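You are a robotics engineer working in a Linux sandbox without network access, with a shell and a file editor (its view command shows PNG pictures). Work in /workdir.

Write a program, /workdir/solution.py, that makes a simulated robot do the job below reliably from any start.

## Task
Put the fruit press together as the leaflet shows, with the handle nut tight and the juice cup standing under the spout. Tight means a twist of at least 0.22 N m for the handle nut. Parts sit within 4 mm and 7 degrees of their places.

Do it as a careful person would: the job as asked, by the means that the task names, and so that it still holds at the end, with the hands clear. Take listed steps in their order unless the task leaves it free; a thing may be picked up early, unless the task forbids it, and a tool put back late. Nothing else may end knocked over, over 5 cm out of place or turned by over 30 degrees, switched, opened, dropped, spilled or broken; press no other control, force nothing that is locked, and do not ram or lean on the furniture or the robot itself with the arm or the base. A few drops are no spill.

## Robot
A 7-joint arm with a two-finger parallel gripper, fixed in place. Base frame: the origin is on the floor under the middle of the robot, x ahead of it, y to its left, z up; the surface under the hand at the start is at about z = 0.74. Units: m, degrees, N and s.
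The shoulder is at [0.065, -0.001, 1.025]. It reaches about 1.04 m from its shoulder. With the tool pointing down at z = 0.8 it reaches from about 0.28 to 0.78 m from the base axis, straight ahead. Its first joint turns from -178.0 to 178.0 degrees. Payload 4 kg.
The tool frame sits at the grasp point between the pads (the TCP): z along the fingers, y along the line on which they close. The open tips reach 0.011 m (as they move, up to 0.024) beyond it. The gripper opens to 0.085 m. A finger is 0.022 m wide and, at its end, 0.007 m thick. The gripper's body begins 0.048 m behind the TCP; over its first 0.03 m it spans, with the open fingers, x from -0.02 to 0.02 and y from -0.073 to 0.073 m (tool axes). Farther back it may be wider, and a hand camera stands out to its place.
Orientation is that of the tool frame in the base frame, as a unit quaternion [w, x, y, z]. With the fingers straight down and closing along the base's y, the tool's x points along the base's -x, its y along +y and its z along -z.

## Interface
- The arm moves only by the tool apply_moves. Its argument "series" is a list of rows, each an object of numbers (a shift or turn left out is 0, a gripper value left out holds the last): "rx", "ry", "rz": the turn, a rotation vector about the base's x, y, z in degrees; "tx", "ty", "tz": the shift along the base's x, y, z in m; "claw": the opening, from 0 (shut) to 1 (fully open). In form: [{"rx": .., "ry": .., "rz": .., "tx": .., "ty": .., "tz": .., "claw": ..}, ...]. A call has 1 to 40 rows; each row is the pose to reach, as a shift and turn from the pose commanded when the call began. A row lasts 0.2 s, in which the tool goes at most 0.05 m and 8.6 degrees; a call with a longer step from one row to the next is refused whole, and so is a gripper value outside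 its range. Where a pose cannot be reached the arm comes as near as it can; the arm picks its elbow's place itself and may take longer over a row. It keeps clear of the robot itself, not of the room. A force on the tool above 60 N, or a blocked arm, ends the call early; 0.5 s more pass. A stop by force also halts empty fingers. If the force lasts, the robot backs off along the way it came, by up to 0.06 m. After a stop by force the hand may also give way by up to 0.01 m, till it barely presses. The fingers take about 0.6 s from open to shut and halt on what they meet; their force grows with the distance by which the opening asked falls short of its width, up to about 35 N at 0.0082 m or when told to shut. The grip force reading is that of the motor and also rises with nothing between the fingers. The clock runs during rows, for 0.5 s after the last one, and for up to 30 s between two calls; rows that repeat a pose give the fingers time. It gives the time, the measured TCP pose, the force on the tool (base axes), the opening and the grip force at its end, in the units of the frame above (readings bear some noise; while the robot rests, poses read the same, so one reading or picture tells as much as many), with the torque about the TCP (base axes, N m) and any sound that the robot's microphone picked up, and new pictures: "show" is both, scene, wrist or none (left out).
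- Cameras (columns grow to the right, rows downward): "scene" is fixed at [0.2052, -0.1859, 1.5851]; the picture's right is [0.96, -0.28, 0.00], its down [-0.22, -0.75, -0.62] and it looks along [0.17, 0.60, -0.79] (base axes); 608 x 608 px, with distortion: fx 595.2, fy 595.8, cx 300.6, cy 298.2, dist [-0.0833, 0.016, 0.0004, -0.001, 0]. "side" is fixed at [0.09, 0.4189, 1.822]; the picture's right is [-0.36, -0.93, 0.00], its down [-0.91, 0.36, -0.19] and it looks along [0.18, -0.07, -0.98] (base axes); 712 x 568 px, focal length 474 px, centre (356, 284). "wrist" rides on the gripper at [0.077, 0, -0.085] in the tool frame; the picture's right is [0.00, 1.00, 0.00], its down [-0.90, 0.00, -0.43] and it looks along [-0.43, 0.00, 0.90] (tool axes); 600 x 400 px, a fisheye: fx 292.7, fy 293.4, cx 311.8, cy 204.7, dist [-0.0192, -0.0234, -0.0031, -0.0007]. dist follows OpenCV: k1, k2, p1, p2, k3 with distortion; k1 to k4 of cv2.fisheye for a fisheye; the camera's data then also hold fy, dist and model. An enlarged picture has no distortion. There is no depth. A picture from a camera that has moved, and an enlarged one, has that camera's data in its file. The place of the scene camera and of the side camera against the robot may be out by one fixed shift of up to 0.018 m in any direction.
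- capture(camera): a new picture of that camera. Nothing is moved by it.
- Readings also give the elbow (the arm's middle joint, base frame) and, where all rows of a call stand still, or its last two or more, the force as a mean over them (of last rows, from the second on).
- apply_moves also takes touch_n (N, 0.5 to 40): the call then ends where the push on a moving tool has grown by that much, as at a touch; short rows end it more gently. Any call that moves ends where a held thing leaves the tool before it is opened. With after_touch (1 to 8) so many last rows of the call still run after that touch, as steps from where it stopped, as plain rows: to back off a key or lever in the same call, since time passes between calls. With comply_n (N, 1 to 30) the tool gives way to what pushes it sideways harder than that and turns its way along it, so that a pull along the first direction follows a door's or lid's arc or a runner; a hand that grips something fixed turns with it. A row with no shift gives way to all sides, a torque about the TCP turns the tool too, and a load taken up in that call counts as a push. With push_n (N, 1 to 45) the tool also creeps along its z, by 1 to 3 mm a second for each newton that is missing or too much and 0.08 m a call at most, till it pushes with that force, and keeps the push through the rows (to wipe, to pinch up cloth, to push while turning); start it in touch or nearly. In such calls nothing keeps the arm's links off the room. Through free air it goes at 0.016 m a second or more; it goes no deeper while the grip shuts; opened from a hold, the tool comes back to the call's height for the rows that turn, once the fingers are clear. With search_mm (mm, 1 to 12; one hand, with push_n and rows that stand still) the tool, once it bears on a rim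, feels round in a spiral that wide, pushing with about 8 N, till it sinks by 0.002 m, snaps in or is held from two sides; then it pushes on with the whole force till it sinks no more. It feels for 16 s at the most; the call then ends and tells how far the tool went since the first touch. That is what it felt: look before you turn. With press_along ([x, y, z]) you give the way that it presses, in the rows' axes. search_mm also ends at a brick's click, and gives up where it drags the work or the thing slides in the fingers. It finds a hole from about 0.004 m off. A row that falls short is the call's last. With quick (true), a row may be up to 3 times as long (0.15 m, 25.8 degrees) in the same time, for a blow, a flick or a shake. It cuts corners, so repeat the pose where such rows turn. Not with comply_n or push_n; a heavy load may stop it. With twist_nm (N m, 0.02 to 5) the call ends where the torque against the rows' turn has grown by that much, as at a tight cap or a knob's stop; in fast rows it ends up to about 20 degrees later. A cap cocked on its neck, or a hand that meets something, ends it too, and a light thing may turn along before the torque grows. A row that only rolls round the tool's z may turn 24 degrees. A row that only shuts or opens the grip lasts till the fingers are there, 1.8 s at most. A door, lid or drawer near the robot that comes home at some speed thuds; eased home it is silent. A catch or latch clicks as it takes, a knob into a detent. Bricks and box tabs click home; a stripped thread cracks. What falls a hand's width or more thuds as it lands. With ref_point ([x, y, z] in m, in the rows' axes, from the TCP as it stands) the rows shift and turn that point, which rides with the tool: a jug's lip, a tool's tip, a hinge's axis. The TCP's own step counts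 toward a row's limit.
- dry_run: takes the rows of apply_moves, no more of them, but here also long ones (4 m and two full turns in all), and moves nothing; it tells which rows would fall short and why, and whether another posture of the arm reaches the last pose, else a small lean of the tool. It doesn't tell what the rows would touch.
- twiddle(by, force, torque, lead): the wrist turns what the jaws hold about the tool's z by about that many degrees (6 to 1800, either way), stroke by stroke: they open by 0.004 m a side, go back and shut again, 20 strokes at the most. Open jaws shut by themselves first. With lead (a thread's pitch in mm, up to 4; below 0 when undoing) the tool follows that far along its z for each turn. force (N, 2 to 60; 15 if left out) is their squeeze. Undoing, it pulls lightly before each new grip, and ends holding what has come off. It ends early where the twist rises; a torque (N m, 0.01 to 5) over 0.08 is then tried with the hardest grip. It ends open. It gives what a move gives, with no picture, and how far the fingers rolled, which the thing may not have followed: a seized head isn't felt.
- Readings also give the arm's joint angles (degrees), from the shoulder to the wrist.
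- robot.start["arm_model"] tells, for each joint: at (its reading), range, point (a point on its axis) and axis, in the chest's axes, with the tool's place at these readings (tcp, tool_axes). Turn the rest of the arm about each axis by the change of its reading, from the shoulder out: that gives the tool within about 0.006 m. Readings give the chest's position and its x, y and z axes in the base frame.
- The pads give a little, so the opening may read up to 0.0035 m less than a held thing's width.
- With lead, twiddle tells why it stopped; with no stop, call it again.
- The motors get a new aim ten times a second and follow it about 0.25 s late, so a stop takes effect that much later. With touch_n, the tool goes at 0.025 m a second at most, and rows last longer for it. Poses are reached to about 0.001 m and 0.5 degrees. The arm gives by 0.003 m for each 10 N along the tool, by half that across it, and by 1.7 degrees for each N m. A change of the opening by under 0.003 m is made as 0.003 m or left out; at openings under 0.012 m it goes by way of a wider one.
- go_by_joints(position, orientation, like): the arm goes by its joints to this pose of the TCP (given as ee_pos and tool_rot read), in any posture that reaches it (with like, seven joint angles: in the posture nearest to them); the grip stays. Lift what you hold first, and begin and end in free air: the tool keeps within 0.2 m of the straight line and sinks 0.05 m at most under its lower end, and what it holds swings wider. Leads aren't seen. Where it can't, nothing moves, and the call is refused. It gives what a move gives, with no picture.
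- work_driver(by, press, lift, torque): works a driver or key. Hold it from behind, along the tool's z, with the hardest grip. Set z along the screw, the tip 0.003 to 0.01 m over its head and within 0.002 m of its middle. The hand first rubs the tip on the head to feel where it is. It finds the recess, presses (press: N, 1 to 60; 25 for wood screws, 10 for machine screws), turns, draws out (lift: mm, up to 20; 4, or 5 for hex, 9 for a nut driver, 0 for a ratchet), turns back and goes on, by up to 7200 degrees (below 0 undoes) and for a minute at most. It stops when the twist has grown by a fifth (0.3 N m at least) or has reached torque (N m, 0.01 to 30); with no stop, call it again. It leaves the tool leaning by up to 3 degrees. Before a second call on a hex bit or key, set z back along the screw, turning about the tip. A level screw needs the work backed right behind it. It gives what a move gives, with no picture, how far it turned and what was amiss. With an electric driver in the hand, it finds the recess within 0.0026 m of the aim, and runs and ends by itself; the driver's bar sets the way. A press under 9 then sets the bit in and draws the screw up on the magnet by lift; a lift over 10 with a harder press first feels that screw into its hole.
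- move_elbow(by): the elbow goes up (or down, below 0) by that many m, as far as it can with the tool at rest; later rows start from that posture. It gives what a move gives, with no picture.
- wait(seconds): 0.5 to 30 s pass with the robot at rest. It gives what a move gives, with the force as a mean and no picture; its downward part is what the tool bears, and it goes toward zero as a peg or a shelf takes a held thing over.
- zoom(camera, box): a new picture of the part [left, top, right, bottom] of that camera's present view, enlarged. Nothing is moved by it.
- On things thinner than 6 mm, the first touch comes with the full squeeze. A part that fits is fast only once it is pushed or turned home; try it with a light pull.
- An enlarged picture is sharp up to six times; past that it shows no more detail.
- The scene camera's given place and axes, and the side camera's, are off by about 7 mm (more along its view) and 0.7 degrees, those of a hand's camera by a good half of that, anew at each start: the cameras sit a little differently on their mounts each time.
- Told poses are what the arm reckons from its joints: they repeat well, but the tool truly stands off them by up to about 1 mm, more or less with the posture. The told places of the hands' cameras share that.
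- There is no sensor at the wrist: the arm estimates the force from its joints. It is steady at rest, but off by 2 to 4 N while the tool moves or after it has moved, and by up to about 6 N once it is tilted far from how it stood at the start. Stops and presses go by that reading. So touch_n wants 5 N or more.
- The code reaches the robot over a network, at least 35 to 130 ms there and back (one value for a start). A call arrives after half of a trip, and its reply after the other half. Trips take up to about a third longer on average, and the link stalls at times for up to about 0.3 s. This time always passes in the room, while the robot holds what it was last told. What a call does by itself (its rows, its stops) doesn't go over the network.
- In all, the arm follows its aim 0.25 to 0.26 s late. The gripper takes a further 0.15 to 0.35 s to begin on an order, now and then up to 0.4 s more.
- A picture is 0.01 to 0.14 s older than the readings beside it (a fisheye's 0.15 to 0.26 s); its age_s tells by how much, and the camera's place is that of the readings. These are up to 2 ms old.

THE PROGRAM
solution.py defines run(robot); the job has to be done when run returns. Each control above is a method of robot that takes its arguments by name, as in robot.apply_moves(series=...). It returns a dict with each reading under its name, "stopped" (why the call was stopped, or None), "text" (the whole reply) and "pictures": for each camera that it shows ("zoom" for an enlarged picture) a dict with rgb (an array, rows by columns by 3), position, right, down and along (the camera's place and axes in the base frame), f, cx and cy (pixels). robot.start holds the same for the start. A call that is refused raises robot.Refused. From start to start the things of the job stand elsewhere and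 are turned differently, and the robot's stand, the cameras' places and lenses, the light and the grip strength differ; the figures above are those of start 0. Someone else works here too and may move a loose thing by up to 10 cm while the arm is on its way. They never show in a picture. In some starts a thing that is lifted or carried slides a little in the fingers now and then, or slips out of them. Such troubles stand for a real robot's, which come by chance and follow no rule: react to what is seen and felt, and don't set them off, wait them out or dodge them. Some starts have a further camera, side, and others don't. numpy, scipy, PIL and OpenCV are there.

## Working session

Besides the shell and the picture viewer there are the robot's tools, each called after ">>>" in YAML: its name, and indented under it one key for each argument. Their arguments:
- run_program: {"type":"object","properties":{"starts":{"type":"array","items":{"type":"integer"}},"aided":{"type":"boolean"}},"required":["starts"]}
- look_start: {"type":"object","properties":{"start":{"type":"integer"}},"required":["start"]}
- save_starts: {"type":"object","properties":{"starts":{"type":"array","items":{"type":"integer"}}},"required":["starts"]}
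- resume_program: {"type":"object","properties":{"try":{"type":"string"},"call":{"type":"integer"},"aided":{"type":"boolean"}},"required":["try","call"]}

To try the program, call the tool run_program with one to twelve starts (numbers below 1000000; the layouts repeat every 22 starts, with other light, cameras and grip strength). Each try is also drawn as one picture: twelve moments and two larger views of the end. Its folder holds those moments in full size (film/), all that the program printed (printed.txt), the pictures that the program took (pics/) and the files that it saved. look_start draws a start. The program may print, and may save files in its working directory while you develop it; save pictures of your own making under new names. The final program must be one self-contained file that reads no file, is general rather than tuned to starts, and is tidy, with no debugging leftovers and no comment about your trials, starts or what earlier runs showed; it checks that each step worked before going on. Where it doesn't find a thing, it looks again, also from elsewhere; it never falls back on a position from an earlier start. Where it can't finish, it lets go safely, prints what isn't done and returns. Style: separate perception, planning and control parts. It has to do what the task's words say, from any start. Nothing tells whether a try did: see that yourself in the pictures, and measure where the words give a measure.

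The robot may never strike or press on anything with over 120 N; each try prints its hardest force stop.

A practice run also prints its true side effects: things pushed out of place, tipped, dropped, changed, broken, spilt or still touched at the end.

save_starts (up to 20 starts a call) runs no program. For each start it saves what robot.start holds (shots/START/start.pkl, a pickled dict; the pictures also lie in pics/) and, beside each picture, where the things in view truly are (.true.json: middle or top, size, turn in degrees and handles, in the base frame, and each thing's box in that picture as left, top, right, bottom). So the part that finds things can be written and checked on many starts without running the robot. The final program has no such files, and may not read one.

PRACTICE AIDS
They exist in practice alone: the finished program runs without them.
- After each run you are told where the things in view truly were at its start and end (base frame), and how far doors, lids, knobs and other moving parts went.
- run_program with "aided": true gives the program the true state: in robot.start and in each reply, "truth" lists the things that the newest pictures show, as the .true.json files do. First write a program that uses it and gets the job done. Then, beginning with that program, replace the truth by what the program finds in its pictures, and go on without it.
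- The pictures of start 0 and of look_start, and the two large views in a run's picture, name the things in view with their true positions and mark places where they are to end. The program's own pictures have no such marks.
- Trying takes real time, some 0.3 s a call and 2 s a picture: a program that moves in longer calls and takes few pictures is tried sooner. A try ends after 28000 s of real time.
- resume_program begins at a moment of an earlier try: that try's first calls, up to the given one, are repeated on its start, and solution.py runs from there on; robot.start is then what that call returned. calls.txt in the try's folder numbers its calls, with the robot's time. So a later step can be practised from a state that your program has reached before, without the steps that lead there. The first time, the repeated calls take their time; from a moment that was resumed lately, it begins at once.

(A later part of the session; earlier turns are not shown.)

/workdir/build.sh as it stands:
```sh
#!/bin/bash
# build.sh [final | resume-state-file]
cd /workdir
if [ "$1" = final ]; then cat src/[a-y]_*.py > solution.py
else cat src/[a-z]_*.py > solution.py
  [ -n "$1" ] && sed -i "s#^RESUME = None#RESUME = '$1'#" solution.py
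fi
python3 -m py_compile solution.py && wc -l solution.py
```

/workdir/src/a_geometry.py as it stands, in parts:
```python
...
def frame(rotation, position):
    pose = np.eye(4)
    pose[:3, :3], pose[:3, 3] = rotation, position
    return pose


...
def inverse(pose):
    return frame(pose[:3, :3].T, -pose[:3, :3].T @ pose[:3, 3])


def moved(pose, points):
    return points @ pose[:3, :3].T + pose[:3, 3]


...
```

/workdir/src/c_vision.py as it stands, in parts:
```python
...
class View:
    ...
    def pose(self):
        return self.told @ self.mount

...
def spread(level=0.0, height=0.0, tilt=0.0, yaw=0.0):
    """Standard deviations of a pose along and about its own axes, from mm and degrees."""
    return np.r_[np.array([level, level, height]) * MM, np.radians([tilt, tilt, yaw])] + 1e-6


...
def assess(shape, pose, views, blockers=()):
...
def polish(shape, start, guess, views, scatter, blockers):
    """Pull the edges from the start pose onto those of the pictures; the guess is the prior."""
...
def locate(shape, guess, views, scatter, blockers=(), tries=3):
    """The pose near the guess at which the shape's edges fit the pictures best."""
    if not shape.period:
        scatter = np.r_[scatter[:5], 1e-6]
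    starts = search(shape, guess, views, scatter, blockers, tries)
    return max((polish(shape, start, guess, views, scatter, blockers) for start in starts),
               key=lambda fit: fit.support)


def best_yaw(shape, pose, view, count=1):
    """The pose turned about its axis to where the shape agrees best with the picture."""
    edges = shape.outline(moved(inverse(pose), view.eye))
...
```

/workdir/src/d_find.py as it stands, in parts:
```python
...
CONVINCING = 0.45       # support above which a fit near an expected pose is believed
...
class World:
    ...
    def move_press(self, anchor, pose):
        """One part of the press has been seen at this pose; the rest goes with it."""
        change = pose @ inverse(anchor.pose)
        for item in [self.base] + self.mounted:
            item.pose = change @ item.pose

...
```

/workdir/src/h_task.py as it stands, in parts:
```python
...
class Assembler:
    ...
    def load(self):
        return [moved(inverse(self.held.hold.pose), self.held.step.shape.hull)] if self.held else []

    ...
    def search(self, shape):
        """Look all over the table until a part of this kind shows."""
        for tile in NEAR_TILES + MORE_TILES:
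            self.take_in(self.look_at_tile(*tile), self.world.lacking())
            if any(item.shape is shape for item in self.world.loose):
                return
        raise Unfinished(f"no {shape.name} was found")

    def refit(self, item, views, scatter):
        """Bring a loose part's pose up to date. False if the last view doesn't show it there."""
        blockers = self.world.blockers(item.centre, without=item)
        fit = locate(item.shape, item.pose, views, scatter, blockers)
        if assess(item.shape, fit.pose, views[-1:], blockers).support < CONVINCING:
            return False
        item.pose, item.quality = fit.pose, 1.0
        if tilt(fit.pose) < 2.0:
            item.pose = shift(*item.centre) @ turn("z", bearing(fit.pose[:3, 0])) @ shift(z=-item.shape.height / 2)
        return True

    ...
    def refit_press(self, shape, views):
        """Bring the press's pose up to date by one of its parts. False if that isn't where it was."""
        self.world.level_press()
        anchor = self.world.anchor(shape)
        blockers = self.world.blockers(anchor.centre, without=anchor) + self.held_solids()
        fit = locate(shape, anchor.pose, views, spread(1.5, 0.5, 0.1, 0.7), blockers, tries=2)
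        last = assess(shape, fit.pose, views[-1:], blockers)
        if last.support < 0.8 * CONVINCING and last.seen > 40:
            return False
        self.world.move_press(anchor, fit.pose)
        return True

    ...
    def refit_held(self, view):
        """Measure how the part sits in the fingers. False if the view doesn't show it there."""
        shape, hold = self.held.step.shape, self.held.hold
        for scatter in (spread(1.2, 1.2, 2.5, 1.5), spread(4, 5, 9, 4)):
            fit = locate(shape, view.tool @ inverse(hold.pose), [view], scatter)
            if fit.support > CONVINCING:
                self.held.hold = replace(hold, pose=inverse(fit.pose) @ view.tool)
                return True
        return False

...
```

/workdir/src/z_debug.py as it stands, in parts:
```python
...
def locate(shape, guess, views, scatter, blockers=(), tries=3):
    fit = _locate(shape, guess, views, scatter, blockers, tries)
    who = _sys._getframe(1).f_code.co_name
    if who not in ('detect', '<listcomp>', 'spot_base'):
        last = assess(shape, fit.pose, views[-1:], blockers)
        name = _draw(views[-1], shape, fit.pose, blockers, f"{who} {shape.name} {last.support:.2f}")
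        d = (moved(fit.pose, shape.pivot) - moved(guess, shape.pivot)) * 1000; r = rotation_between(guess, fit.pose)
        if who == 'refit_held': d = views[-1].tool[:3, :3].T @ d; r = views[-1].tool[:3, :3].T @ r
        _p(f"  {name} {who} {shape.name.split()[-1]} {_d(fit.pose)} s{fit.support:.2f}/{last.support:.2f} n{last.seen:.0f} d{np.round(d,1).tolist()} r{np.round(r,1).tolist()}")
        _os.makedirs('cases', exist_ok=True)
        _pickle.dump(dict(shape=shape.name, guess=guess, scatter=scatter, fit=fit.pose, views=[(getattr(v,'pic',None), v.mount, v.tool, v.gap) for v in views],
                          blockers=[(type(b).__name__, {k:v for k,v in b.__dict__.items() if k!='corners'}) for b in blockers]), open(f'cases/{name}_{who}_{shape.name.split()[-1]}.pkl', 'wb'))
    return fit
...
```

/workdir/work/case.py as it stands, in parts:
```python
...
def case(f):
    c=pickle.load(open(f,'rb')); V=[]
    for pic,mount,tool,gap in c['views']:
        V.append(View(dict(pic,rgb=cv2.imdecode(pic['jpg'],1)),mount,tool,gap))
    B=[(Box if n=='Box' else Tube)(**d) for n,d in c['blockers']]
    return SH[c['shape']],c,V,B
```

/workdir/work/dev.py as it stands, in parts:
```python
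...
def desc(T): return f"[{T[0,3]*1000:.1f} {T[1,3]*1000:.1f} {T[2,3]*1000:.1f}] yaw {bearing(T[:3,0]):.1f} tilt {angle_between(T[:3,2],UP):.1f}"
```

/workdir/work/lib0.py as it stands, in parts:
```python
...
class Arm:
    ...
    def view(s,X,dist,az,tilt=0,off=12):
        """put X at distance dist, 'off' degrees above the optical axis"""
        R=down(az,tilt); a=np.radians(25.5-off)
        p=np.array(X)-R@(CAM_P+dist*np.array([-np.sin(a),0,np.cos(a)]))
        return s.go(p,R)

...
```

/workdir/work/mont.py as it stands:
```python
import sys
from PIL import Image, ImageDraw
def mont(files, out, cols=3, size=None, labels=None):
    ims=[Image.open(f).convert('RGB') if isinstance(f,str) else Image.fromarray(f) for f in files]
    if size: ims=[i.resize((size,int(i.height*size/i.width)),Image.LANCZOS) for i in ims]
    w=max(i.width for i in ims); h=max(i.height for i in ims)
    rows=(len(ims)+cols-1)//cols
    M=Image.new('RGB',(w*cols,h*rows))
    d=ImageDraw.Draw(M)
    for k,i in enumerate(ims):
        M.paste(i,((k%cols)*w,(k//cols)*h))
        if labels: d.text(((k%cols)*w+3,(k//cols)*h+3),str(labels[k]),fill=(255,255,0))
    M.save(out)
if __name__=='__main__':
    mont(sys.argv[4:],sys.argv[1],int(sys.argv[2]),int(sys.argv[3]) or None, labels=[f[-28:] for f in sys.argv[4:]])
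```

```bash
cd /workdir/work; python3 mont.py m.png 2 600 ../runs/009_start3/fits/v027.jpg ../runs/009_start0/fits/v010.jpg ../runs/009_start3/fits/v026.jpg ../runs/009_start3/fits/v024.jpg; cat case.py dev.py; grep -A14 "STEP 3" ../runs/009_start7/log.txt | cut -c1-200
```

```text
from dev import *
SH={k.name:k for k in list(KIT)+[BASE]}
def case(f):
    c=pickle.load(open(f,'rb')); V=[]
    for pic,mount,tool,gap in c['views']:
        V.append(View(dict(pic,rgb=cv2.imdecode(pic['jpg'],1)),mount,tool,gap))
    B=[(Box if n=='Box' else Tube)(**d) for n,d in c['blockers']]
    return SH[c['shape']],c,V,B
"""loads the source parts into one namespace for offline tests"""
import glob,sys,pickle,time
sys.path.insert(0,'/workdir/work')
import types
S=types.ModuleType('S'); sys.modules['S']=S
exec(compile(''.join(open(f).read() for f in sorted(glob.glob('/workdir/src/[a-y]_*.py'))),'/workdir/work/joined.py','exec'),S.__dict__)
open('/workdir/work/joined.py','w').write(''.join(open(f).read() for f in sorted(glob.glob('/workdir/src/[a-y]_*.py'))))
globals().update({k:v for k,v in S.__dict__.items() if not k.startswith('__')})
from mont import mont
np.set_printoptions(precision=4,suppress=True,linewidth=160)
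def rgb_of(view): return (np.clip(cv2.cvtColor(view.lab,cv2.COLOR_Lab2RGB),0,1)*255).astype('u1')
def overlay(view,items,blockers=(),im=None):
    im=rgb_of(view) if im is None else im
    for shape,pose in items:
        m=match(shape,pose,view,blockers,2.0); r=misfit(view,m,pose)
        for u,w,e in zip(view.project(moved(pose,m[0])),m[3],r):
            cv2.circle(im,(int(u[0]*8),int(u[1]*8)),9,(255,255,0) if w>.4 and abs(e)<1.3 else (255,0,255),-1,cv2.LINE_AA,3)
    return im
def desc(T): return f"[{T[0,3]*1000:.1f} {T[1,3]*1000:.1f} {T[2,3]*1000:.1f}] yaw {bearing(T[:3,0]):.1f} tilt {angle_between(T[:3,2],UP):.1f}"
[291|c140] STEP 3 stave
[296|c142]   v048 refit stave [433.3 321.8 749.9] y134.9 t0.5 s0.87/0.87 n135 d[0.6, 0.5, 3.6] r[-0.1, -0.2, -0.5]
[299|c144]   v049 refit stave [434.3 320.5 748.3] y135.5 t1.2 s0.79/0.83 n133 d[0.2, -0.0, -1.6] r[-1.1, -0.4, 0.6]
[299|c144]   plan L20 k(20, 60, 0.0, 180) d0 c1.6 q [67, 39, 20, 92, 9, 53, -102]
[304|c146]   gripped gap 10.1 force 33.8 F[-0.9, -0.7, 2.8]
[313|c149]   v050 refit_held stave [438.2 468.8 960.3] y-98.2 t0.6 s0.84/0.84 n66 d[0.5, 0.7, -0.6] r[0.7, -0.0, -0.1]
[313|c150]   v051 refit_press ring [398.0 549.5 814.4] y-43.9 t0.1 s0.49/0.49 n329 d[0.4, 0.2, 2.2] r[0.1, -0.0, -0.3]
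[317|c152]   v052 refit_held stave [448.7 543.1 839.6] y-98.2 t0.1 s0.81/0.81 n66 d[0.0, -0.0, -0.1] r[-0.0, 0.0, -0.0]
[317|c153]   v053 refit_press ring [397.7 553.1 813.1] y-41.7 t0.1 s0.25/0.28 n206 d[-0.3, 3.5, 0.9] r[0.0, 0.1, -1.4]
[322|c156]   v054 refit_held stave [437.2 477.9 960.5] y-97.2 t0.2 s0.84/0.84 n66 d[-0.0, -0.0, 0.1] r[-0.0, 0.0, -0.0]
[322|c157]   v055 refit_press ring [395.5 549.1 812.1] y-37.2 t0.1 s0.19/0.19 n318 d[-2.6, -0.4, -0.2] r[0.0, -0.0, -2.2]
[322|c157]   > find_moved_press
[330|c162]   v056 refit_held stave [434.6 498.6 959.9] y-98.4 t0.3 s0.82/0.82 n66 d[0.0, -0.0, -0.0] r[-0.1, -0.0, 0.0]
[330|c163]   v057 refit_press ring [397.5 549.1 812.5] y-12.3 t0.2 s0.18/0.18 n181 d[-0.9, -0.3, 0.3] r[-0.0, -0.0, 1.0]
[330|c163]   > find_moved_press
```

View /workdir/work/m.png

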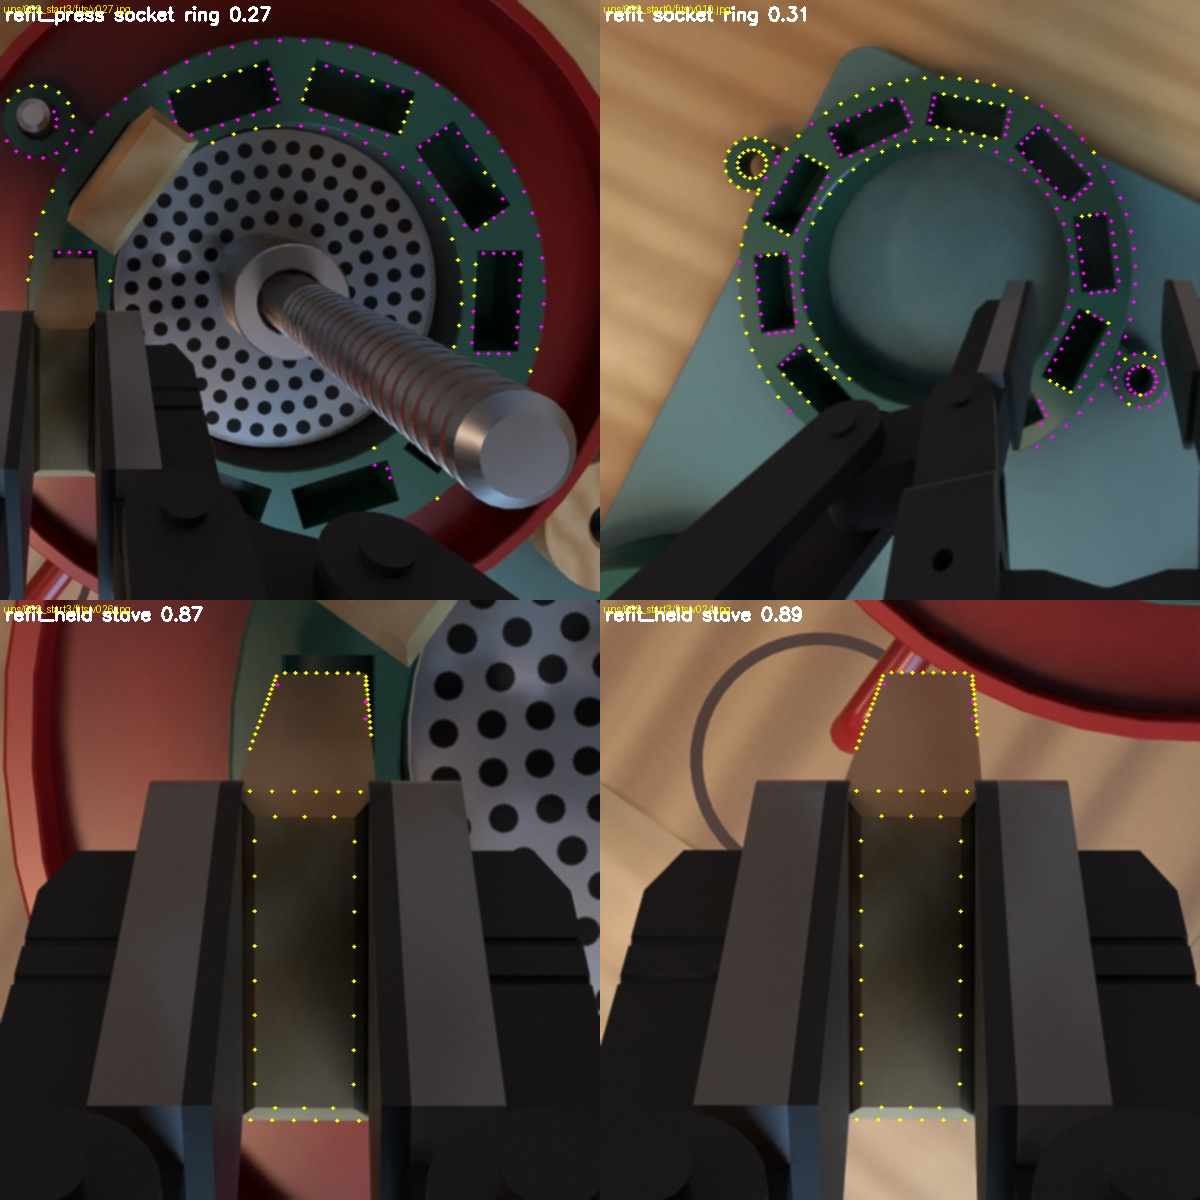

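```bash
cd /workdir; cat > work/sub.py <<'EOF'
def sub(path, old, new, count=1):
    path = '/workdir/src/' + path
    s = open(path).read()
    assert old in s, (path, old)
    open(path, 'w').write(s.replace(old, new, count))
EOF
cd work; python3 - <<'EOF'
from sub import sub
sub('c_vision.py', '''    starts = search(shape, guess, views, scatter, blockers, tries)
    return max((polish(shape, start, guess, views, scatter, blockers) for start in starts),
               key=lambda fit: fit.support)
''', '''    starts = search(shape, guess, views, scatter, blockers, tries)
    fit = max((polish(shape, start, guess, views, scatter, blockers) for start in starts), key=lambda fit: fit.support)
    if len(views) == 1:
        return fit
    # The arm stands a little off its readings, so the last view has the last word.
    return locate(shape, fit.pose, views[-1:], np.minimum(scatter, spread(0.7, 0.5, 0.3, 0.4)), blockers, tries=2)
''')
sub('a_geometry.py', '''def moved(pose, points):''', '''def rigid(pose):
    """The pose freed of rounding errors."""
    return frame(Rotation.from_matrix(pose[:3, :3]).as_matrix(), pose[:3, 3])


def moved(pose, points):''')
sub('d_find.py', "item.pose = change @ item.pose", "item.pose = rigid(change @ item.pose)")
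sub('h_task.py', '''        if assess(item.shape, fit.pose, views[-1:], blockers).support < CONVINCING:''', '''        if fit.support < CONVINCING:''')
sub('h_task.py', '''        last = assess(shape, fit.pose, views[-1:], blockers)
        if last.support < 0.8 * CONVINCING and last.seen > 40:''', '''        if fit.support < 0.8 * CONVINCING and fit.seen > 40:''')
sub('h_task.py', "pose=inverse(fit.pose) @ view.tool)", "pose=rigid(inverse(fit.pose) @ view.tool))")
sub('z_debug.py', "'<listcomp>', 'spot_base'):", "'<listcomp>', 'spot_base', 'locate'):")
EOF
python3 - <<'EOF'
from case import *
for f in ['009_start3/cases/v027_refit_press_ring','009_start0/cases/v010_refit_ring','009_start0/cases/v002_refit_ring','009_start3/cases/v031_refit_press_ring','009_start3/cases/v038_refit_stave']:
    sh,c,V,B=case('../runs/'+f+'.pkl'); t=time.time()
    fit=locate(sh,rigid(c['guess']),V,c['scatter'],B); print(f,desc(c['fit']),'->',desc(fit.pose),round(fit.support,2),round(time.time()-t,2))
EOF
cd ..; ./build.sh
```

```text
009_start3/cases/v027_refit_press_ring [434.2 495.1 812.7] yaw 134.9 tilt 0.1 -> [434.4 495.7 813.2] yaw 134.9 tilt 0.1 0.77 0.74
009_start0/cases/v010_refit_ring [147.7 787.5 748.8] yaw 129.4 tilt 0.3 -> [146.8 788.3 748.1] yaw 129.4 tilt 0.2 0.78 0.89
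009_start0/cases/v002_refit_ring [147.7 787.9 748.5] yaw 129.5 tilt 0.4 -> [146.9 788.4 748.0] yaw 129.4 tilt 0.3 0.78 0.88
009_start3/cases/v031_refit_press_ring [434.2 495.1 812.9] yaw 134.9 tilt 0.1 -> [434.2 495.8 813.1] yaw 134.9 tilt 0.1 0.78 0.71
009_start3/cases/v038_refit_stave [474.5 210.2 749.2] yaw 134.8 tilt 1.0 -> [474.1 210.9 750.1] yaw 135.1 tilt 1.3 0.78 0.74
1753 solution.py
```

>>> run_program:
  starts: [3,0,7]

```text
start 3: the program ran to its end; ended at 328 s after 199 calls; force stops 0; side effects: press stave1 is still touched; picture: runs/010_start3/film.png
truly, at the start (base frame, m): press base middle [0.41, 0.474, 0.839], turned -45.0 degrees; socket ring middle [0.192, 0.811, 0.756], turned 107.0 degrees; top hoop middle [0.062, 0.686, 0.756], turned 126.0 degrees; stave middle [0.435, 0.251, 0.785], turned -45.0 degrees; stave middle [0.474, 0.212, 0.785], turned -45.0 degrees; stave middle [0.513, 0.173, 0.785], turned -45.0 degrees; stave middle [0.552, 0.134, 0.785], turned -45.0 degrees; stave middle [0.59, 0.095, 0.785], turned -45.0 degrees; stave middle [0.481, 0.297, 0.785], turned -45.0 degrees; stave middle [0.52, 0.258, 0.785], turned -45.0 degrees; stave middle [0.559, 0.219, 0.785], turned -45.0 degrees; stave middle [0.598, 0.18, 0.785], turned -45.0 degrees; stave middle [0.636, 0.141, 0.785], turned -45.0 degrees; drain disc middle [0.13, 0.512, 0.76], turned 123.0 degrees; pressing plate middle [0.219, 0.59, 0.762], turned -87.0 degrees; spacer block middle [0.547, 0.391, 0.756], turned -32.0 degrees
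truly, at the end (base frame, m): press base middle [0.41, 0.474, 0.839], turned -45.0 degrees; socket ring middle [0.434, 0.497, 0.82], turned 135.0 degrees; top hoop middle [0.062, 0.686, 0.756], turned 126.0 degrees; stave middle [0.382, 0.504, 0.853], turned 81.0 degrees; stave middle [0.472, 0.354, 1.015], turned -157.0 degrees; stave middle [0.513, 0.173, 0.785], turned -45.0 degrees; stave middle [0.552, 0.134, 0.785], turned -45.0 degrees; stave middle [0.59, 0.095, 0.785], turned -45.0 degrees; stave middle [0.398, 0.533, 0.853], turned 45.0 degrees; stave middle [0.387, 0.472, 0.852], turned -63.0 degrees; stave middle [0.559, 0.219, 0.785], turned -45.0 degrees; stave middle [0.598, 0.18, 0.785], turned -45.0 degrees; stave middle [0.636, 0.141, 0.785], turned -45.0 degrees; drain disc middle [0.434, 0.497, 0.824], turned 48.0 degrees; pressing plate middle [0.219, 0.59, 0.762], turned -87.0 degrees; spacer block middle [0.547, 0.391, 0.756], turned -32.0 degrees
Trying again: the stave couldn't be lined up.
Trying again: the stave couldn't be lined up.
Trying again: the stave couldn't be lined up.
Trying again: the stave couldn't be lined up.
Trying again: the stave couldn't be lined up.
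Trying again: the stave couldn't be lined up.
Not finished: the stave couldn't be put in its place.

start 0: the program ran to its end; ended at 203 s after 108 calls; force stops 0; side effects: press stave5 is still touched; picture: runs/010_start0/film.png
truly, at the start (base frame, m): press base middle [0.318, 0.452, 0.839], turned 139.0 degrees; socket ring middle [0.148, 0.788, 0.756], turned -50.0 degrees; top hoop middle [0.005, 0.677, 0.756], turned 0.0 degrees; stave middle [0.364, 0.251, 0.785], turned -45.0 degrees; stave middle [0.403, 0.212, 0.785], turned -45.0 degrees; stave middle [0.442, 0.173, 0.785], turned -45.0 degrees; stave middle [0.481, 0.134, 0.785], turned -45.0 degrees; stave middle [0.52, 0.095, 0.785], turned -45.0 degrees; stave middle [0.41, 0.297, 0.785], turned -45.0 degrees; stave middle [0.449, 0.258, 0.785], turned -45.0 degrees; stave middle [0.488, 0.219, 0.785], turned -45.0 degrees; stave middle [0.527, 0.18, 0.785], turned -45.0 degrees; stave middle [0.566, 0.141, 0.785], turned -45.0 degrees; drain disc middle [0.1, 0.538, 0.76], turned -32.0 degrees; pressing plate middle [0.204, 0.603, 0.762], turned 133.0 degrees; spacer block middle [0.376, 0.169, 0.755], turned -40.0 degrees
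truly, at the end (base frame, m): press base middle [0.318, 0.452, 0.839], turned 139.0 degrees; socket ring middle [0.296, 0.426, 0.82], turned -41.0 degrees; top hoop middle [0.005, 0.677, 0.756], turned 0.0 degrees; stave middle [0.364, 0.251, 0.785], turned -45.0 degrees; stave middle [0.403, 0.212, 0.785], turned -45.0 degrees; stave middle [0.442, 0.173, 0.785], turned -45.0 degrees; stave middle [0.481, 0.134, 0.785], turned -45.0 degrees; stave middle [0.52, 0.095, 0.785], turned -45.0 degrees; stave middle [0.301, 0.439, 1.009], turned -116.0 degrees; stave middle [0.449, 0.258, 0.785], turned -45.0 degrees; stave middle [0.488, 0.219, 0.785], turned -45.0 degrees; stave middle [0.527, 0.18, 0.785], turned -45.0 degrees; stave middle [0.566, 0.141, 0.785], turned -45.0 degrees; drain disc middle [0.297, 0.426, 0.824], turned -25.0 degrees; pressing plate middle [0.204, 0.603, 0.762], turned 133.0 degrees; spacer block middle [0.376, 0.169, 0.755], turned -40.0 degrees
Trying again: the stave couldn't be lined up.
Trying again: the stave couldn't be lined up.
Not finished: row 1 steps farther than a row can; nothing moved.

start 7: the program ran to its end; ended at 581 s after 348 calls; force stops 0; side effects: press stave9 is still touched; picture: runs/010_start7/film.png
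truly, at the start (base frame, m): press base middle [0.376, 0.525, 0.839], turned -44.0 degrees; socket ring middle [0.221, 0.858, 0.756], turned -138.0 degrees; top hoop middle [0.078, 0.721, 0.756], turned 135.0 degrees; stave middle [0.435, 0.322, 0.785], turned -45.0 degrees; stave middle [0.474, 0.283, 0.785], turned -45.0 degrees; stave middle [0.513, 0.244, 0.785], turned -45.0 degrees; stave middle [0.552, 0.205, 0.785], turned -45.0 degrees; stave middle [0.59, 0.166, 0.785], turned -45.0 degrees; stave middle [0.481, 0.368, 0.785], turned -45.0 degrees; stave middle [0.52, 0.329, 0.785], turned -45.0 degrees; stave middle [0.559, 0.29, 0.785], turned -45.0 degrees; stave middle [0.598, 0.251, 0.785], turned -45.0 degrees; stave middle [0.636, 0.212, 0.785], turned -45.0 degrees; drain disc middle [0.161, 0.584, 0.76], turned 121.0 degrees; pressing plate middle [0.269, 0.672, 0.762], turned 135.0 degrees; spacer block middle [0.512, 0.172, 0.754], turned 47.0 degrees
truly, at the end (base frame, m): press base middle [0.376, 0.525, 0.839], turned -44.0 degrees; socket ring middle [0.399, 0.549, 0.82], turned 136.0 degrees; top hoop middle [0.078, 0.721, 0.756], turned 135.0 degrees; stave middle [0.45, 0.542, 0.853], turned 81.0 degrees; stave middle [0.421, 0.596, 0.853], turned -27.0 degrees; stave middle [0.361, 0.586, 0.853], turned 46.0 degrees; stave middle [0.352, 0.525, 0.853], turned 118.0 degrees; stave middle [0.59, 0.166, 0.785], turned -45.0 degrees; stave middle [0.435, 0.513, 0.853], turned -135.0 degrees; stave middle [0.445, 0.574, 0.853], turned -63.0 degrees; stave middle [0.39, 0.601, 0.853], turned -171.0 degrees; stave middle [0.347, 0.557, 0.853], turned 82.0 degrees; stave middle [0.496, 0.324, 1.009], turned -132.0 degrees; drain disc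 middle [0.399, 0.55, 0.824], turned 109.0 degrees; pressing plate middle [0.269, 0.672, 0.762], turned 135.0 degrees; spacer block middle [0.512, 0.172, 0.754], turned 47.0 degrees
The stave was held up 12 mm above its seat.
The stave was held up 12 mm above its seat.
The stave was held up 11 mm above its seat.
Trying again: the stave doesn't go in.
The stave was held up 12 mm above its seat.
The stave was held up 13 mm above its seat.
The stave was held up 11 mm above its seat.
Trying again: the stave couldn't be lined up.
Trying again: the stave couldn't be lined up.
Trying again: the stave couldn't be lined up.
Trying again: the stave couldn't be lined up.
Trying again: the stave couldn't be lined up.
Trying again: the stave couldn't be lined up.
Not finished: the stave couldn't be put in its place.
```

```bash
cd /workdir; grep -A16 "STEP 5" runs/010_start3/log.txt | cut -c1-200; echo; grep -A16 "STEP 2" runs/010_start0/log.txt | cut -c1-200; echo; grep -E "STEP|plan|place|lowered|X " runs/010_start7/log.txt | cut -c1-150
```

```text
[272|c119] STEP 5 stave
[276|c121]   v036 refit stave [472.1 211.5 750.4] y135.6 t0.1 s0.79/0.79 n138 d[0.3, 1.9, 2.4] r[-0.5, -1.4, 0.4]
[279|c123]   v037 refit stave [473.2 211.2 750.1] y135.2 t1.0 s0.76/0.76 n116 d[0.4, 0.7, -0.2] r[-0.8, -0.5, -0.4]
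[279|c123]   plan L-25 k(-25, 54, 0.0, 0) d0 c1.5 q [64, 35, 26, 106, 16, 42, 82]
[284|c125]   gripped gap 9.9 force 31.0 F[-1.0, 2.0, 0.6]
[288|c127]   ! apply_moves {} contact_force: [-2.1, -2.3, -1.2] | moment: [0.15, -0.19, 0.02] | finger_gap: 0.0099 | gripper_force: 30.6 | joint angles: [48.7, 49.3, 24.8, 35.6, -4.6, 117.7, 35.2] | o
[291|c128]   ! apply_moves {} contact_force: [-0.4, -2.0, -0.4] | moment: [0.25, -0.06, -0.13] | finger_gap: 0.0099 | gripper_force: 30.3 | joint angles: [47.5, 48.9, 20.2, 35.7, -2.0, 117.4, 32.1] | 
[292|c129]   v038 refit_held stave [476.1 300.6 972.5] y64.2 t1.1 s0.90/0.90 n83 d[0.7, 0.5, 0.7] r[0.2, -0.2, -0.6]
[292|c130]   v039 refit_press ring [433.4 495.2 813.5] y134.8 t0.1 s0.79/0.79 n22 d[0.3, -0.9, 0.9] r[-0.0, 0.1, -0.2]
[292|c131]   ! apply_moves {} contact_force: [-0.6, -0.4, 0.3] | moment: [0.1, -0.07, 0.03] | finger_gap: 0.0099 | gripper_force: 30.3 | joint angles: [47.3, 48.7, 20.2, 35.8, -2.7, 117.1, 31.0] | out
[293|c132]   v040 refit_held stave [476.0 302.5 972.6] y63.1 t1.6 s0.89/0.89 n83 d[0.0, 0.0, -0.1] r[-0.0, -0.0, -0.0]
[293|c133]   v041 refit_press ring [433.4 495.3 813.9] y134.9 t0.1 s0.90/0.90 n32 d[0.1, 0.1, 1.3] r[-0.0, 0.1, 0.0]
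[293|c134]   ! apply_moves {} contact_force: [-0.3, -0.7, 0.3] | moment: [0.15, -0.06, -0.03] | finger_gap: 0.0099 | gripper_force: 31.1 | joint angles: [46.4, 48.8, 17.6, 35.2, -1.5, 117.6, 29.1] | o
[295|c135]   v042 refit_held stave [475.6 303.3 972.4] y62.1 t1.6 s0.90/0.90 n83 d[0.0, -0.0, -0.0] r[-0.0, -0.0, -0.0]
[295|c136]   v043 refit_press ring [433.4 495.2 813.7] y135.1 t0.0 s0.88/0.88 n46 d[0.1, -0.1, 1.1] r[-0.0, 0.0, 0.2]
[295|c137]   ! apply_moves {} contact_force: [-0.2, -0.9, 0.1] | moment: [0.23, -0.1, 0.01] | finger_gap: 0.0099 | gripper_force: 30.7 | joint angles: [46.7, 48.9, 17.8, 35.4, -1.6, 117.4, 27.9] | out
[296|c138]   v044 refit_held stave [475.3 304.8 971.3] y61.1 t1.9 s0.90/0.90 n83 d[-0.0, -0.0, 0.0] r[-0.0, 0.0, -0.0]

[166|c61] STEP 2 stave
[171|c63]   v015 refit stave [410.4 297.5 749.4] y134.4 t0.7 s0.82/0.82 n138 d[-0.8, 1.9, -0.5] r[-0.6, -0.1, -0.4]
[174|c65]   v016 refit stave [411.3 295.6 748.8] y134.8 t1.9 s0.79/0.79 n115 d[-0.6, -0.8, -0.6] r[-1.1, -1.5, 0.4]
[174|c65]   plan L-25 k(-25, 60, 0.0, 0) d0 c1.5 q [42, 39, -26, 98, 45, 64, 44]
[178|c67]   gripped gap 9.9 force 35.1 F[0.5, 0.1, 0.5]
[181|c69]   ! apply_moves {} contact_force: [0.4, -0.3, -1.0] | moment: [0.23, -0.25, 0.05] | finger_gap: 0.0099 | gripper_force: 34.3 | joint angles: [66.1, 46.6, 14.5, 39.5, 0.5, 117.6, 26.2] | out 
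[185|c70]   v017 refit_held stave [333.3 408.7 971.4] y80.2 t1.4 s0.89/0.89 n78 d[1.8, -0.7, -0.8] r[-1.3, -0.2, 0.2]
[185|c71]   v018 refit_press ring [296.9 426.0 811.9] y139.1 t0.2 s0.80/0.80 n333 d[1.6, 0.3, -0.3] r[-0.1, -0.1, 0.1]
[185|c72]   ! apply_moves {} contact_force: [1.5, -0.7, -1.8] | moment: [0.2, -0.02, 0.02] | finger_gap: 0.0099 | gripper_force: 34.6 | joint angles: [65.2, 46.4, 11.9, 39.4, 1.4, 117.5, 24.2] | out o
[186|c73]   v019 refit_held stave [332.1 411.8 971.8] y79.2 t1.5 s0.89/0.89 n77 d[-0.0, -0.0, 0.0] r[0.0, 0.0, 0.0]
[186|c74]   v020 refit_press ring [297.0 426.5 811.9] y139.2 t0.2 s0.80/0.80 n340 d[-0.1, 0.6, -0.3] r[-0.1, -0.1, 0.0]
[186|c75]   ! apply_moves {} contact_force: [1.5, -1.0, -1.4] | moment: [0.28, -0.07, 0.08] | finger_gap: 0.0099 | gripper_force: 34.7 | joint angles: [65.2, 46.7, 12.1, 38.8, 0.9, 117.9, 23.1] | out 
[188|c76]   v021 refit_held stave [330.4 412.9 971.2] y78.2 t1.4 s0.89/0.89 n77 d[-0.0, 0.0, 0.0] r[0.0, 0.0, -0.0]
[188|c77]   v022 refit_press ring [296.7 426.2 811.9] y139.1 t0.1 s0.81/0.81 n333 d[-0.5, -0.2, -0.4] r[-0.1, -0.1, -0.0]
[188|c78]   ! apply_moves {} contact_force: [1.5, -1.4, -1.1] | moment: [0.31, -0.12, -0.01] | finger_gap: 0.0099 | gripper_force: 34.9 | joint angles: [65.2, 46.4, 12.1, 39.2, 0.3, 117.5, 22.0] | out
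[189|c79]   v023 refit_held stave [329.1 415.0 971.7] y77.1 t1.6 s0.87/0.87 n77 d[0.0, -0.0, -0.1] r[0.1, -0.0, 0.1]
[189|c80]   v024 refit_press ring [297.3 426.1 812.2] y139.2 t0.2 s0.79/0.79 n341 d[0.4, -0.0, -0.0] r[-0.1, -0.1, 0.0]

[79|c23] STEP 0 socket ring
[90|c27]   plan L35 k(35, 2, 52.9, 60) d0 c2.3 q [75, 66, -4, 50, -21, 34, 42]
[108|c36]   place L35 k(35, 2, 52.9, 60) d0 c0.4 q [88, 51, 24, 74, 19, 43, -77]
[114|c38]   lowered True h 0.5 F[0.3, -2.3, 6.8]
[121|c42] STEP 1 drain disc
[132|c46]   plan L27 k(27, 7.5, 0.0, 0.0) d0 c1.2 q [83, 39, 1, 109, 28, 6, -34]
[146|c55]   place L27 k(27, 7.5, 0.0, 0.0) d0 c1.2 q [46, 32, -17, 84, 10, 39, -1]
[156|c57]   lowered True h -0.3 F[-1.1, -0.9, 6.0]
[162|c61] STEP 2 stave
[169|c65]   plan L27 k(27, 54, 0.0, 0) d0 c1.5 q [4, 59, -47, 68, 13, 69, 95]
[186|c74]   place L27 k(27, 54, 0.0, 0) d0 c1.5 q [49, 35, -12, 90, 25, 32, -31]
[191|c76]   lowered True h 0.2 F[-1.2, -1.5, 6.6]
[196|c80] STEP 3 stave
[204|c84]   plan L20 k(20, 60, 0.0, 180) d0 c1.6 q [60, 38, 9, 93, 18, 54, -109]
[222|c93]   place L20 k(20, 60, 0.0, 180) d0 c1.6 q [38, 44, -24, 71, 10, 50, 23]
[227|c95]   lowered True h 0.1 F[-0.4, -0.9, 7.5]
[232|c99] STEP 4 stave
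[239|c103]   plan L20 k(20, 60, 0.0, 0) d0 c1.7 q [6, 56, -41, 67, 14, 70, 97]
[254|c112]   place L20 k(20, 60, 0.0, 0) d0 c1.7 q [35, 56, -36, 50, 13, 69, 59]
[259|c114]   lowered True h -0.0 F[-0.3, 0.0, 3.8]
[264|c118] STEP 5 stave
[271|c122]   plan L-25 k(-25, 48, 0.0, 0) d0 c3.5 q [38, 41, -23, 93, 45, 63, 52]
[287|c131]   place L-25 k(-25, 48, 0.0, 0) d0 c3.5 q [66, 67, -22, 24, 45, 95, 80]
[293|c133]   lowered True h 0.0 F[-0.4, -1.2, 5.5]
[298|c137] STEP 6 stave
[306|c141]   plan L20 k(20, 60, 0.0, 0) d0 c1.8 q [2, 59, -44, 61, 18, 75, 100]
[324|c150]   place L20 k(20, 60, 0.0, 0) d0 c1.8 q [68, 51, -4, 54, 22, 68, -69]
[329|c152]   lowered False h 11.9 F[0.9, 0.2, 4.0]
[337|c159]   place L20 k(20, 60, 0.0, 0) d0 c1.8 q [68, 50, -2, 55, 21, 67, -69]
[341|c161]   lowered False h 12.0 F[0.4, -0.9, 3.7]
[350|c168]   place L20 k(20, 60, 0.0, 0) d0 c1.8 q [69, 50, -1, 56, 20, 66, -68]
[354|c170]   lowered False h 11.0 F[0.4, -0.1, 2.0]
[354|c170]   X place the stave doesn't go in
[362|c177]   place L20 k(20, 60, 0.0, 0) d0 c1.8 q [68, 49, -1, 57, 19, 64, -66]
[367|c179]   lowered False h 11.5 F[0.2, -1.5, 3.2]
[375|c186]   place L20 k(20, 60, 0.0, 0) d0 c1.8 q [69, 49, 1, 57, 18, 64, -66]
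[381|c188]   lowered True h -0.0 F[0.9, -1.3, 6.1]
[386|c192] STEP 7 stave
[393|c196]   plan L27 k(27, 54, 0.0, 180) d0 c1.5 q [58, 39, 18, 95, 21, 48, -103]
[410|c205]   place L27 k(27, 54, 0.0, 180) d0 c1.5 q [64, 37, -6, 86, 24, 34, -39]
[415|c207]   lowered True h 0.5 F[-0.8, -2.2, 8.4]
[421|c211] STEP 8 stave
[429|c215]   plan L27 k(27, 54, 0.0, 180) d0 c1.3 q [53, 46, 21, 80, 15, 53, -92]
[447|c224]   place L27 k(27, 54, 0.0, 180) d0 c1.3 q [44, 36, -21, 91, 4, 30, 20]
[451|c226]   lowered False h 12.7 F[0.2, -0.2, 3.3]
[460|c233]   place L27 k(27, 54, 0.0, 180) d0 c1.3 q [44, 35, -21, 92, 5, 29, 19]
[464|c235]   lowered False h 11.4 F[1.9, -0.3, 3.5]
[473|c242]   place L27 k(27, 54, 0.0, 180) d0 c1.3 q [44, 35, -21, 92, 6, 29, 18]
[478|c244]   lowered True h 0.2 F[0.7, -1.4, 7.5]
[484|c248] STEP 9 stave
[493|c252]   plan L20 k(20, 60, 0.0, 180) d0 c1.5 q [51, 39, 24, 93, 7, 46, -82]
[513|c262]   place L20 k(20, 60, 0.0, 180) d0 c1.5 q [38, 41, -24, 77, -2, 55, 64]
[518|c264]   lowered True h -0.3 F[0.4, -1.2, 6.8]
[524|c268] STEP 10 stave
[531|c272]   plan L-25 k(-25, 54, 0.0, 0) d0 c1.6 q [31, 46, -6, 77, 35, 57, 81]
[547|c288]   X line_up the stave couldn't be lined up
[554|c300]   X line_up the stave couldn't be lined up
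[560|c312]   X line_up the stave couldn't be lined up
[567|c324]   X line_up the stave couldn't be lined up
[573|c336]   X line_up the stave couldn't be lined up
[580|c348]   X line_up the stave couldn't be lined up
[580|c348]   X carry_out the stave couldn't be put in its place
```

```bash
cd /workdir; grep -A22 "STEP 6" runs/010_start7/log.txt | cut -c1-330; python3 - <<'EOF'
import pickle
s=pickle.load(open('/workdir/shots/0/start.pkl','rb'))
print(s['arm_model']['range']); print(s.keys())
EOF
```

```text
[298|c137] STEP 6 stave
[303|c139]   v043 refit stave [557.0 291.7 749.8] y135.4 t1.4 s0.90/0.90 n135 d[1.3, -0.2, 1.4] r[1.0, 0.7, -0.7]
[306|c141]   v044 refit stave [557.6 291.9 750.0] y135.4 t0.9 s0.81/0.81 n133 d[0.4, -0.1, 0.3] r[0.9, 0.2, 0.1]
[306|c141]   plan L20 k(20, 60, 0.0, 0) d0 c1.8 q [2, 59, -44, 61, 18, 75, 100]
[311|c143]   gripped gap 10.1 force 33.8 F[0.1, -0.1, 2.5]
[320|c146]   v045 refit_held stave [314.9 589.3 959.1] y11.2 t0.6 s0.65/0.65 n77 d[-0.9, 1.0, -0.5] r[1.2, -0.2, -1.3]
[320|c147]   v046 refit_press ring [398.5 550.1 812.8] y-44.2 t0.0 s0.79/0.79 n243 d[0.8, 0.2, 0.4] r[0.0, 0.0, 0.2]
[324|c149]   v047 refit_held stave [389.7 600.8 838.1] y9.8 t0.2 s0.75/0.75 n77 d[0.1, 0.0, -0.1] r[-0.0, 0.0, -0.0]
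[324|c150]   v048 refit_press ring [398.4 549.7 813.3] y-44.3 t0.1 s0.82/0.82 n87 d[-0.0, -0.4, 0.9] r[0.1, 0.1, -0.1]
[324|c150]   place L20 k(20, 60, 0.0, 0) d0 c1.8 q [68, 51, -4, 54, 22, 68, -69]
[326|c152]   ! apply_moves {'touch_n': 8.0} contact_force: [0.9, 0.2, 4.0] | moment: [-0.1, 0.29, 0.06] | finger_gap: 0.0101 | gripper_force: 34.1 | joint angles: [68.0, 51.0, -3.5, 54.7, 22.5, 66.7, -69.3] | stopped in row 11: the force on the tool changed by as much as was asked; the commanded pose now lies on the row's line, 
[329|c152]   lowered False h 11.9 F[0.9, 0.2, 4.0]
[333|c155]   v049 refit_held stave [316.0 592.0 960.5] y9.7 t0.2 s0.69/0.69 n77 d[-0.0, 0.0, 0.1] r[-0.3, -0.1, -0.1]
[333|c156]   v050 refit_press ring [398.2 550.0 812.9] y-44.2 t0.0 s0.79/0.79 n233 d[-0.1, 0.1, 0.5] r[-0.0, 0.0, 0.1]
[337|c158]   v051 refit_held stave [389.5 601.5 838.6] y9.7 t0.1 s0.75/0.75 n77 d[0.2, 0.0, -0.2] r[0.0, -0.0, -0.1]
[337|c159]   v052 refit_press ring [398.8 549.8 813.3] y-44.2 t0.1 s0.79/0.79 n90 d[0.7, -0.2, 0.8] r[0.1, 0.0, 0.0]
[337|c159]   place L20 k(20, 60, 0.0, 0) d0 c1.8 q [68, 50, -2, 55, 21, 67, -69]
[339|c161]   ! apply_moves {'touch_n': 8.0} contact_force: [0.4, -0.9, 3.7] | moment: [0.06, 0.19, 0.09] | finger_gap: 0.0101 | gripper_force: 33.5 | joint angles: [68.5, 50.4, -2.0, 55.9, 21.3, 65.2, -69.3] | stopped in row 11: the force on the tool changed by as much as was asked; the commanded pose now lies on the row's line,
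[341|c161]   lowered False h 12.0 F[0.4, -0.9, 3.7]
[346|c164]   v053 refit_held stave [316.0 590.3 959.9] y9.7 t0.2 s0.68/0.68 n77 d[-0.1, -0.0, 0.1] r[-0.3, -0.1, -0.1]
[346|c165]   v054 refit_press ring [398.5 550.0 812.6] y-44.2 t0.0 s0.79/0.79 n250 d[-0.3, 0.1, 0.2] r[-0.0, 0.0, 0.1]
[350|c167]   v055 refit_held stave [390.0 602.4 834.3] y9.1 t0.8 s0.76/0.76 n77 d[-1.5, -0.3, 3.3] r[-0.2, 0.7, 1.1]
[350|c168]   v056 refit_press ring [398.7 549.9 813.3] y-44.2 t0.1 s0.80/0.80 n91 d[0.3, -0.1, 0.9] r[0.1, 0.1, -0.0]
[[-175.0, 175.0], [-126.0, 126.0], [-175.0, 175.0], [2.0, 145.0], [-175.0, 175.0], [-117.0, 117.0], [-175.0, 175.0]]
dict_keys(['stopped', 'text', 'time_s', 'ee_pos', 'tool_rot', 'contact_force', 'moment', 'finger_gap', 'gripper_force', 'joint angles', 'elbow', 'chest position', 'chest axes', 'pictures', 'arm_model'])
```

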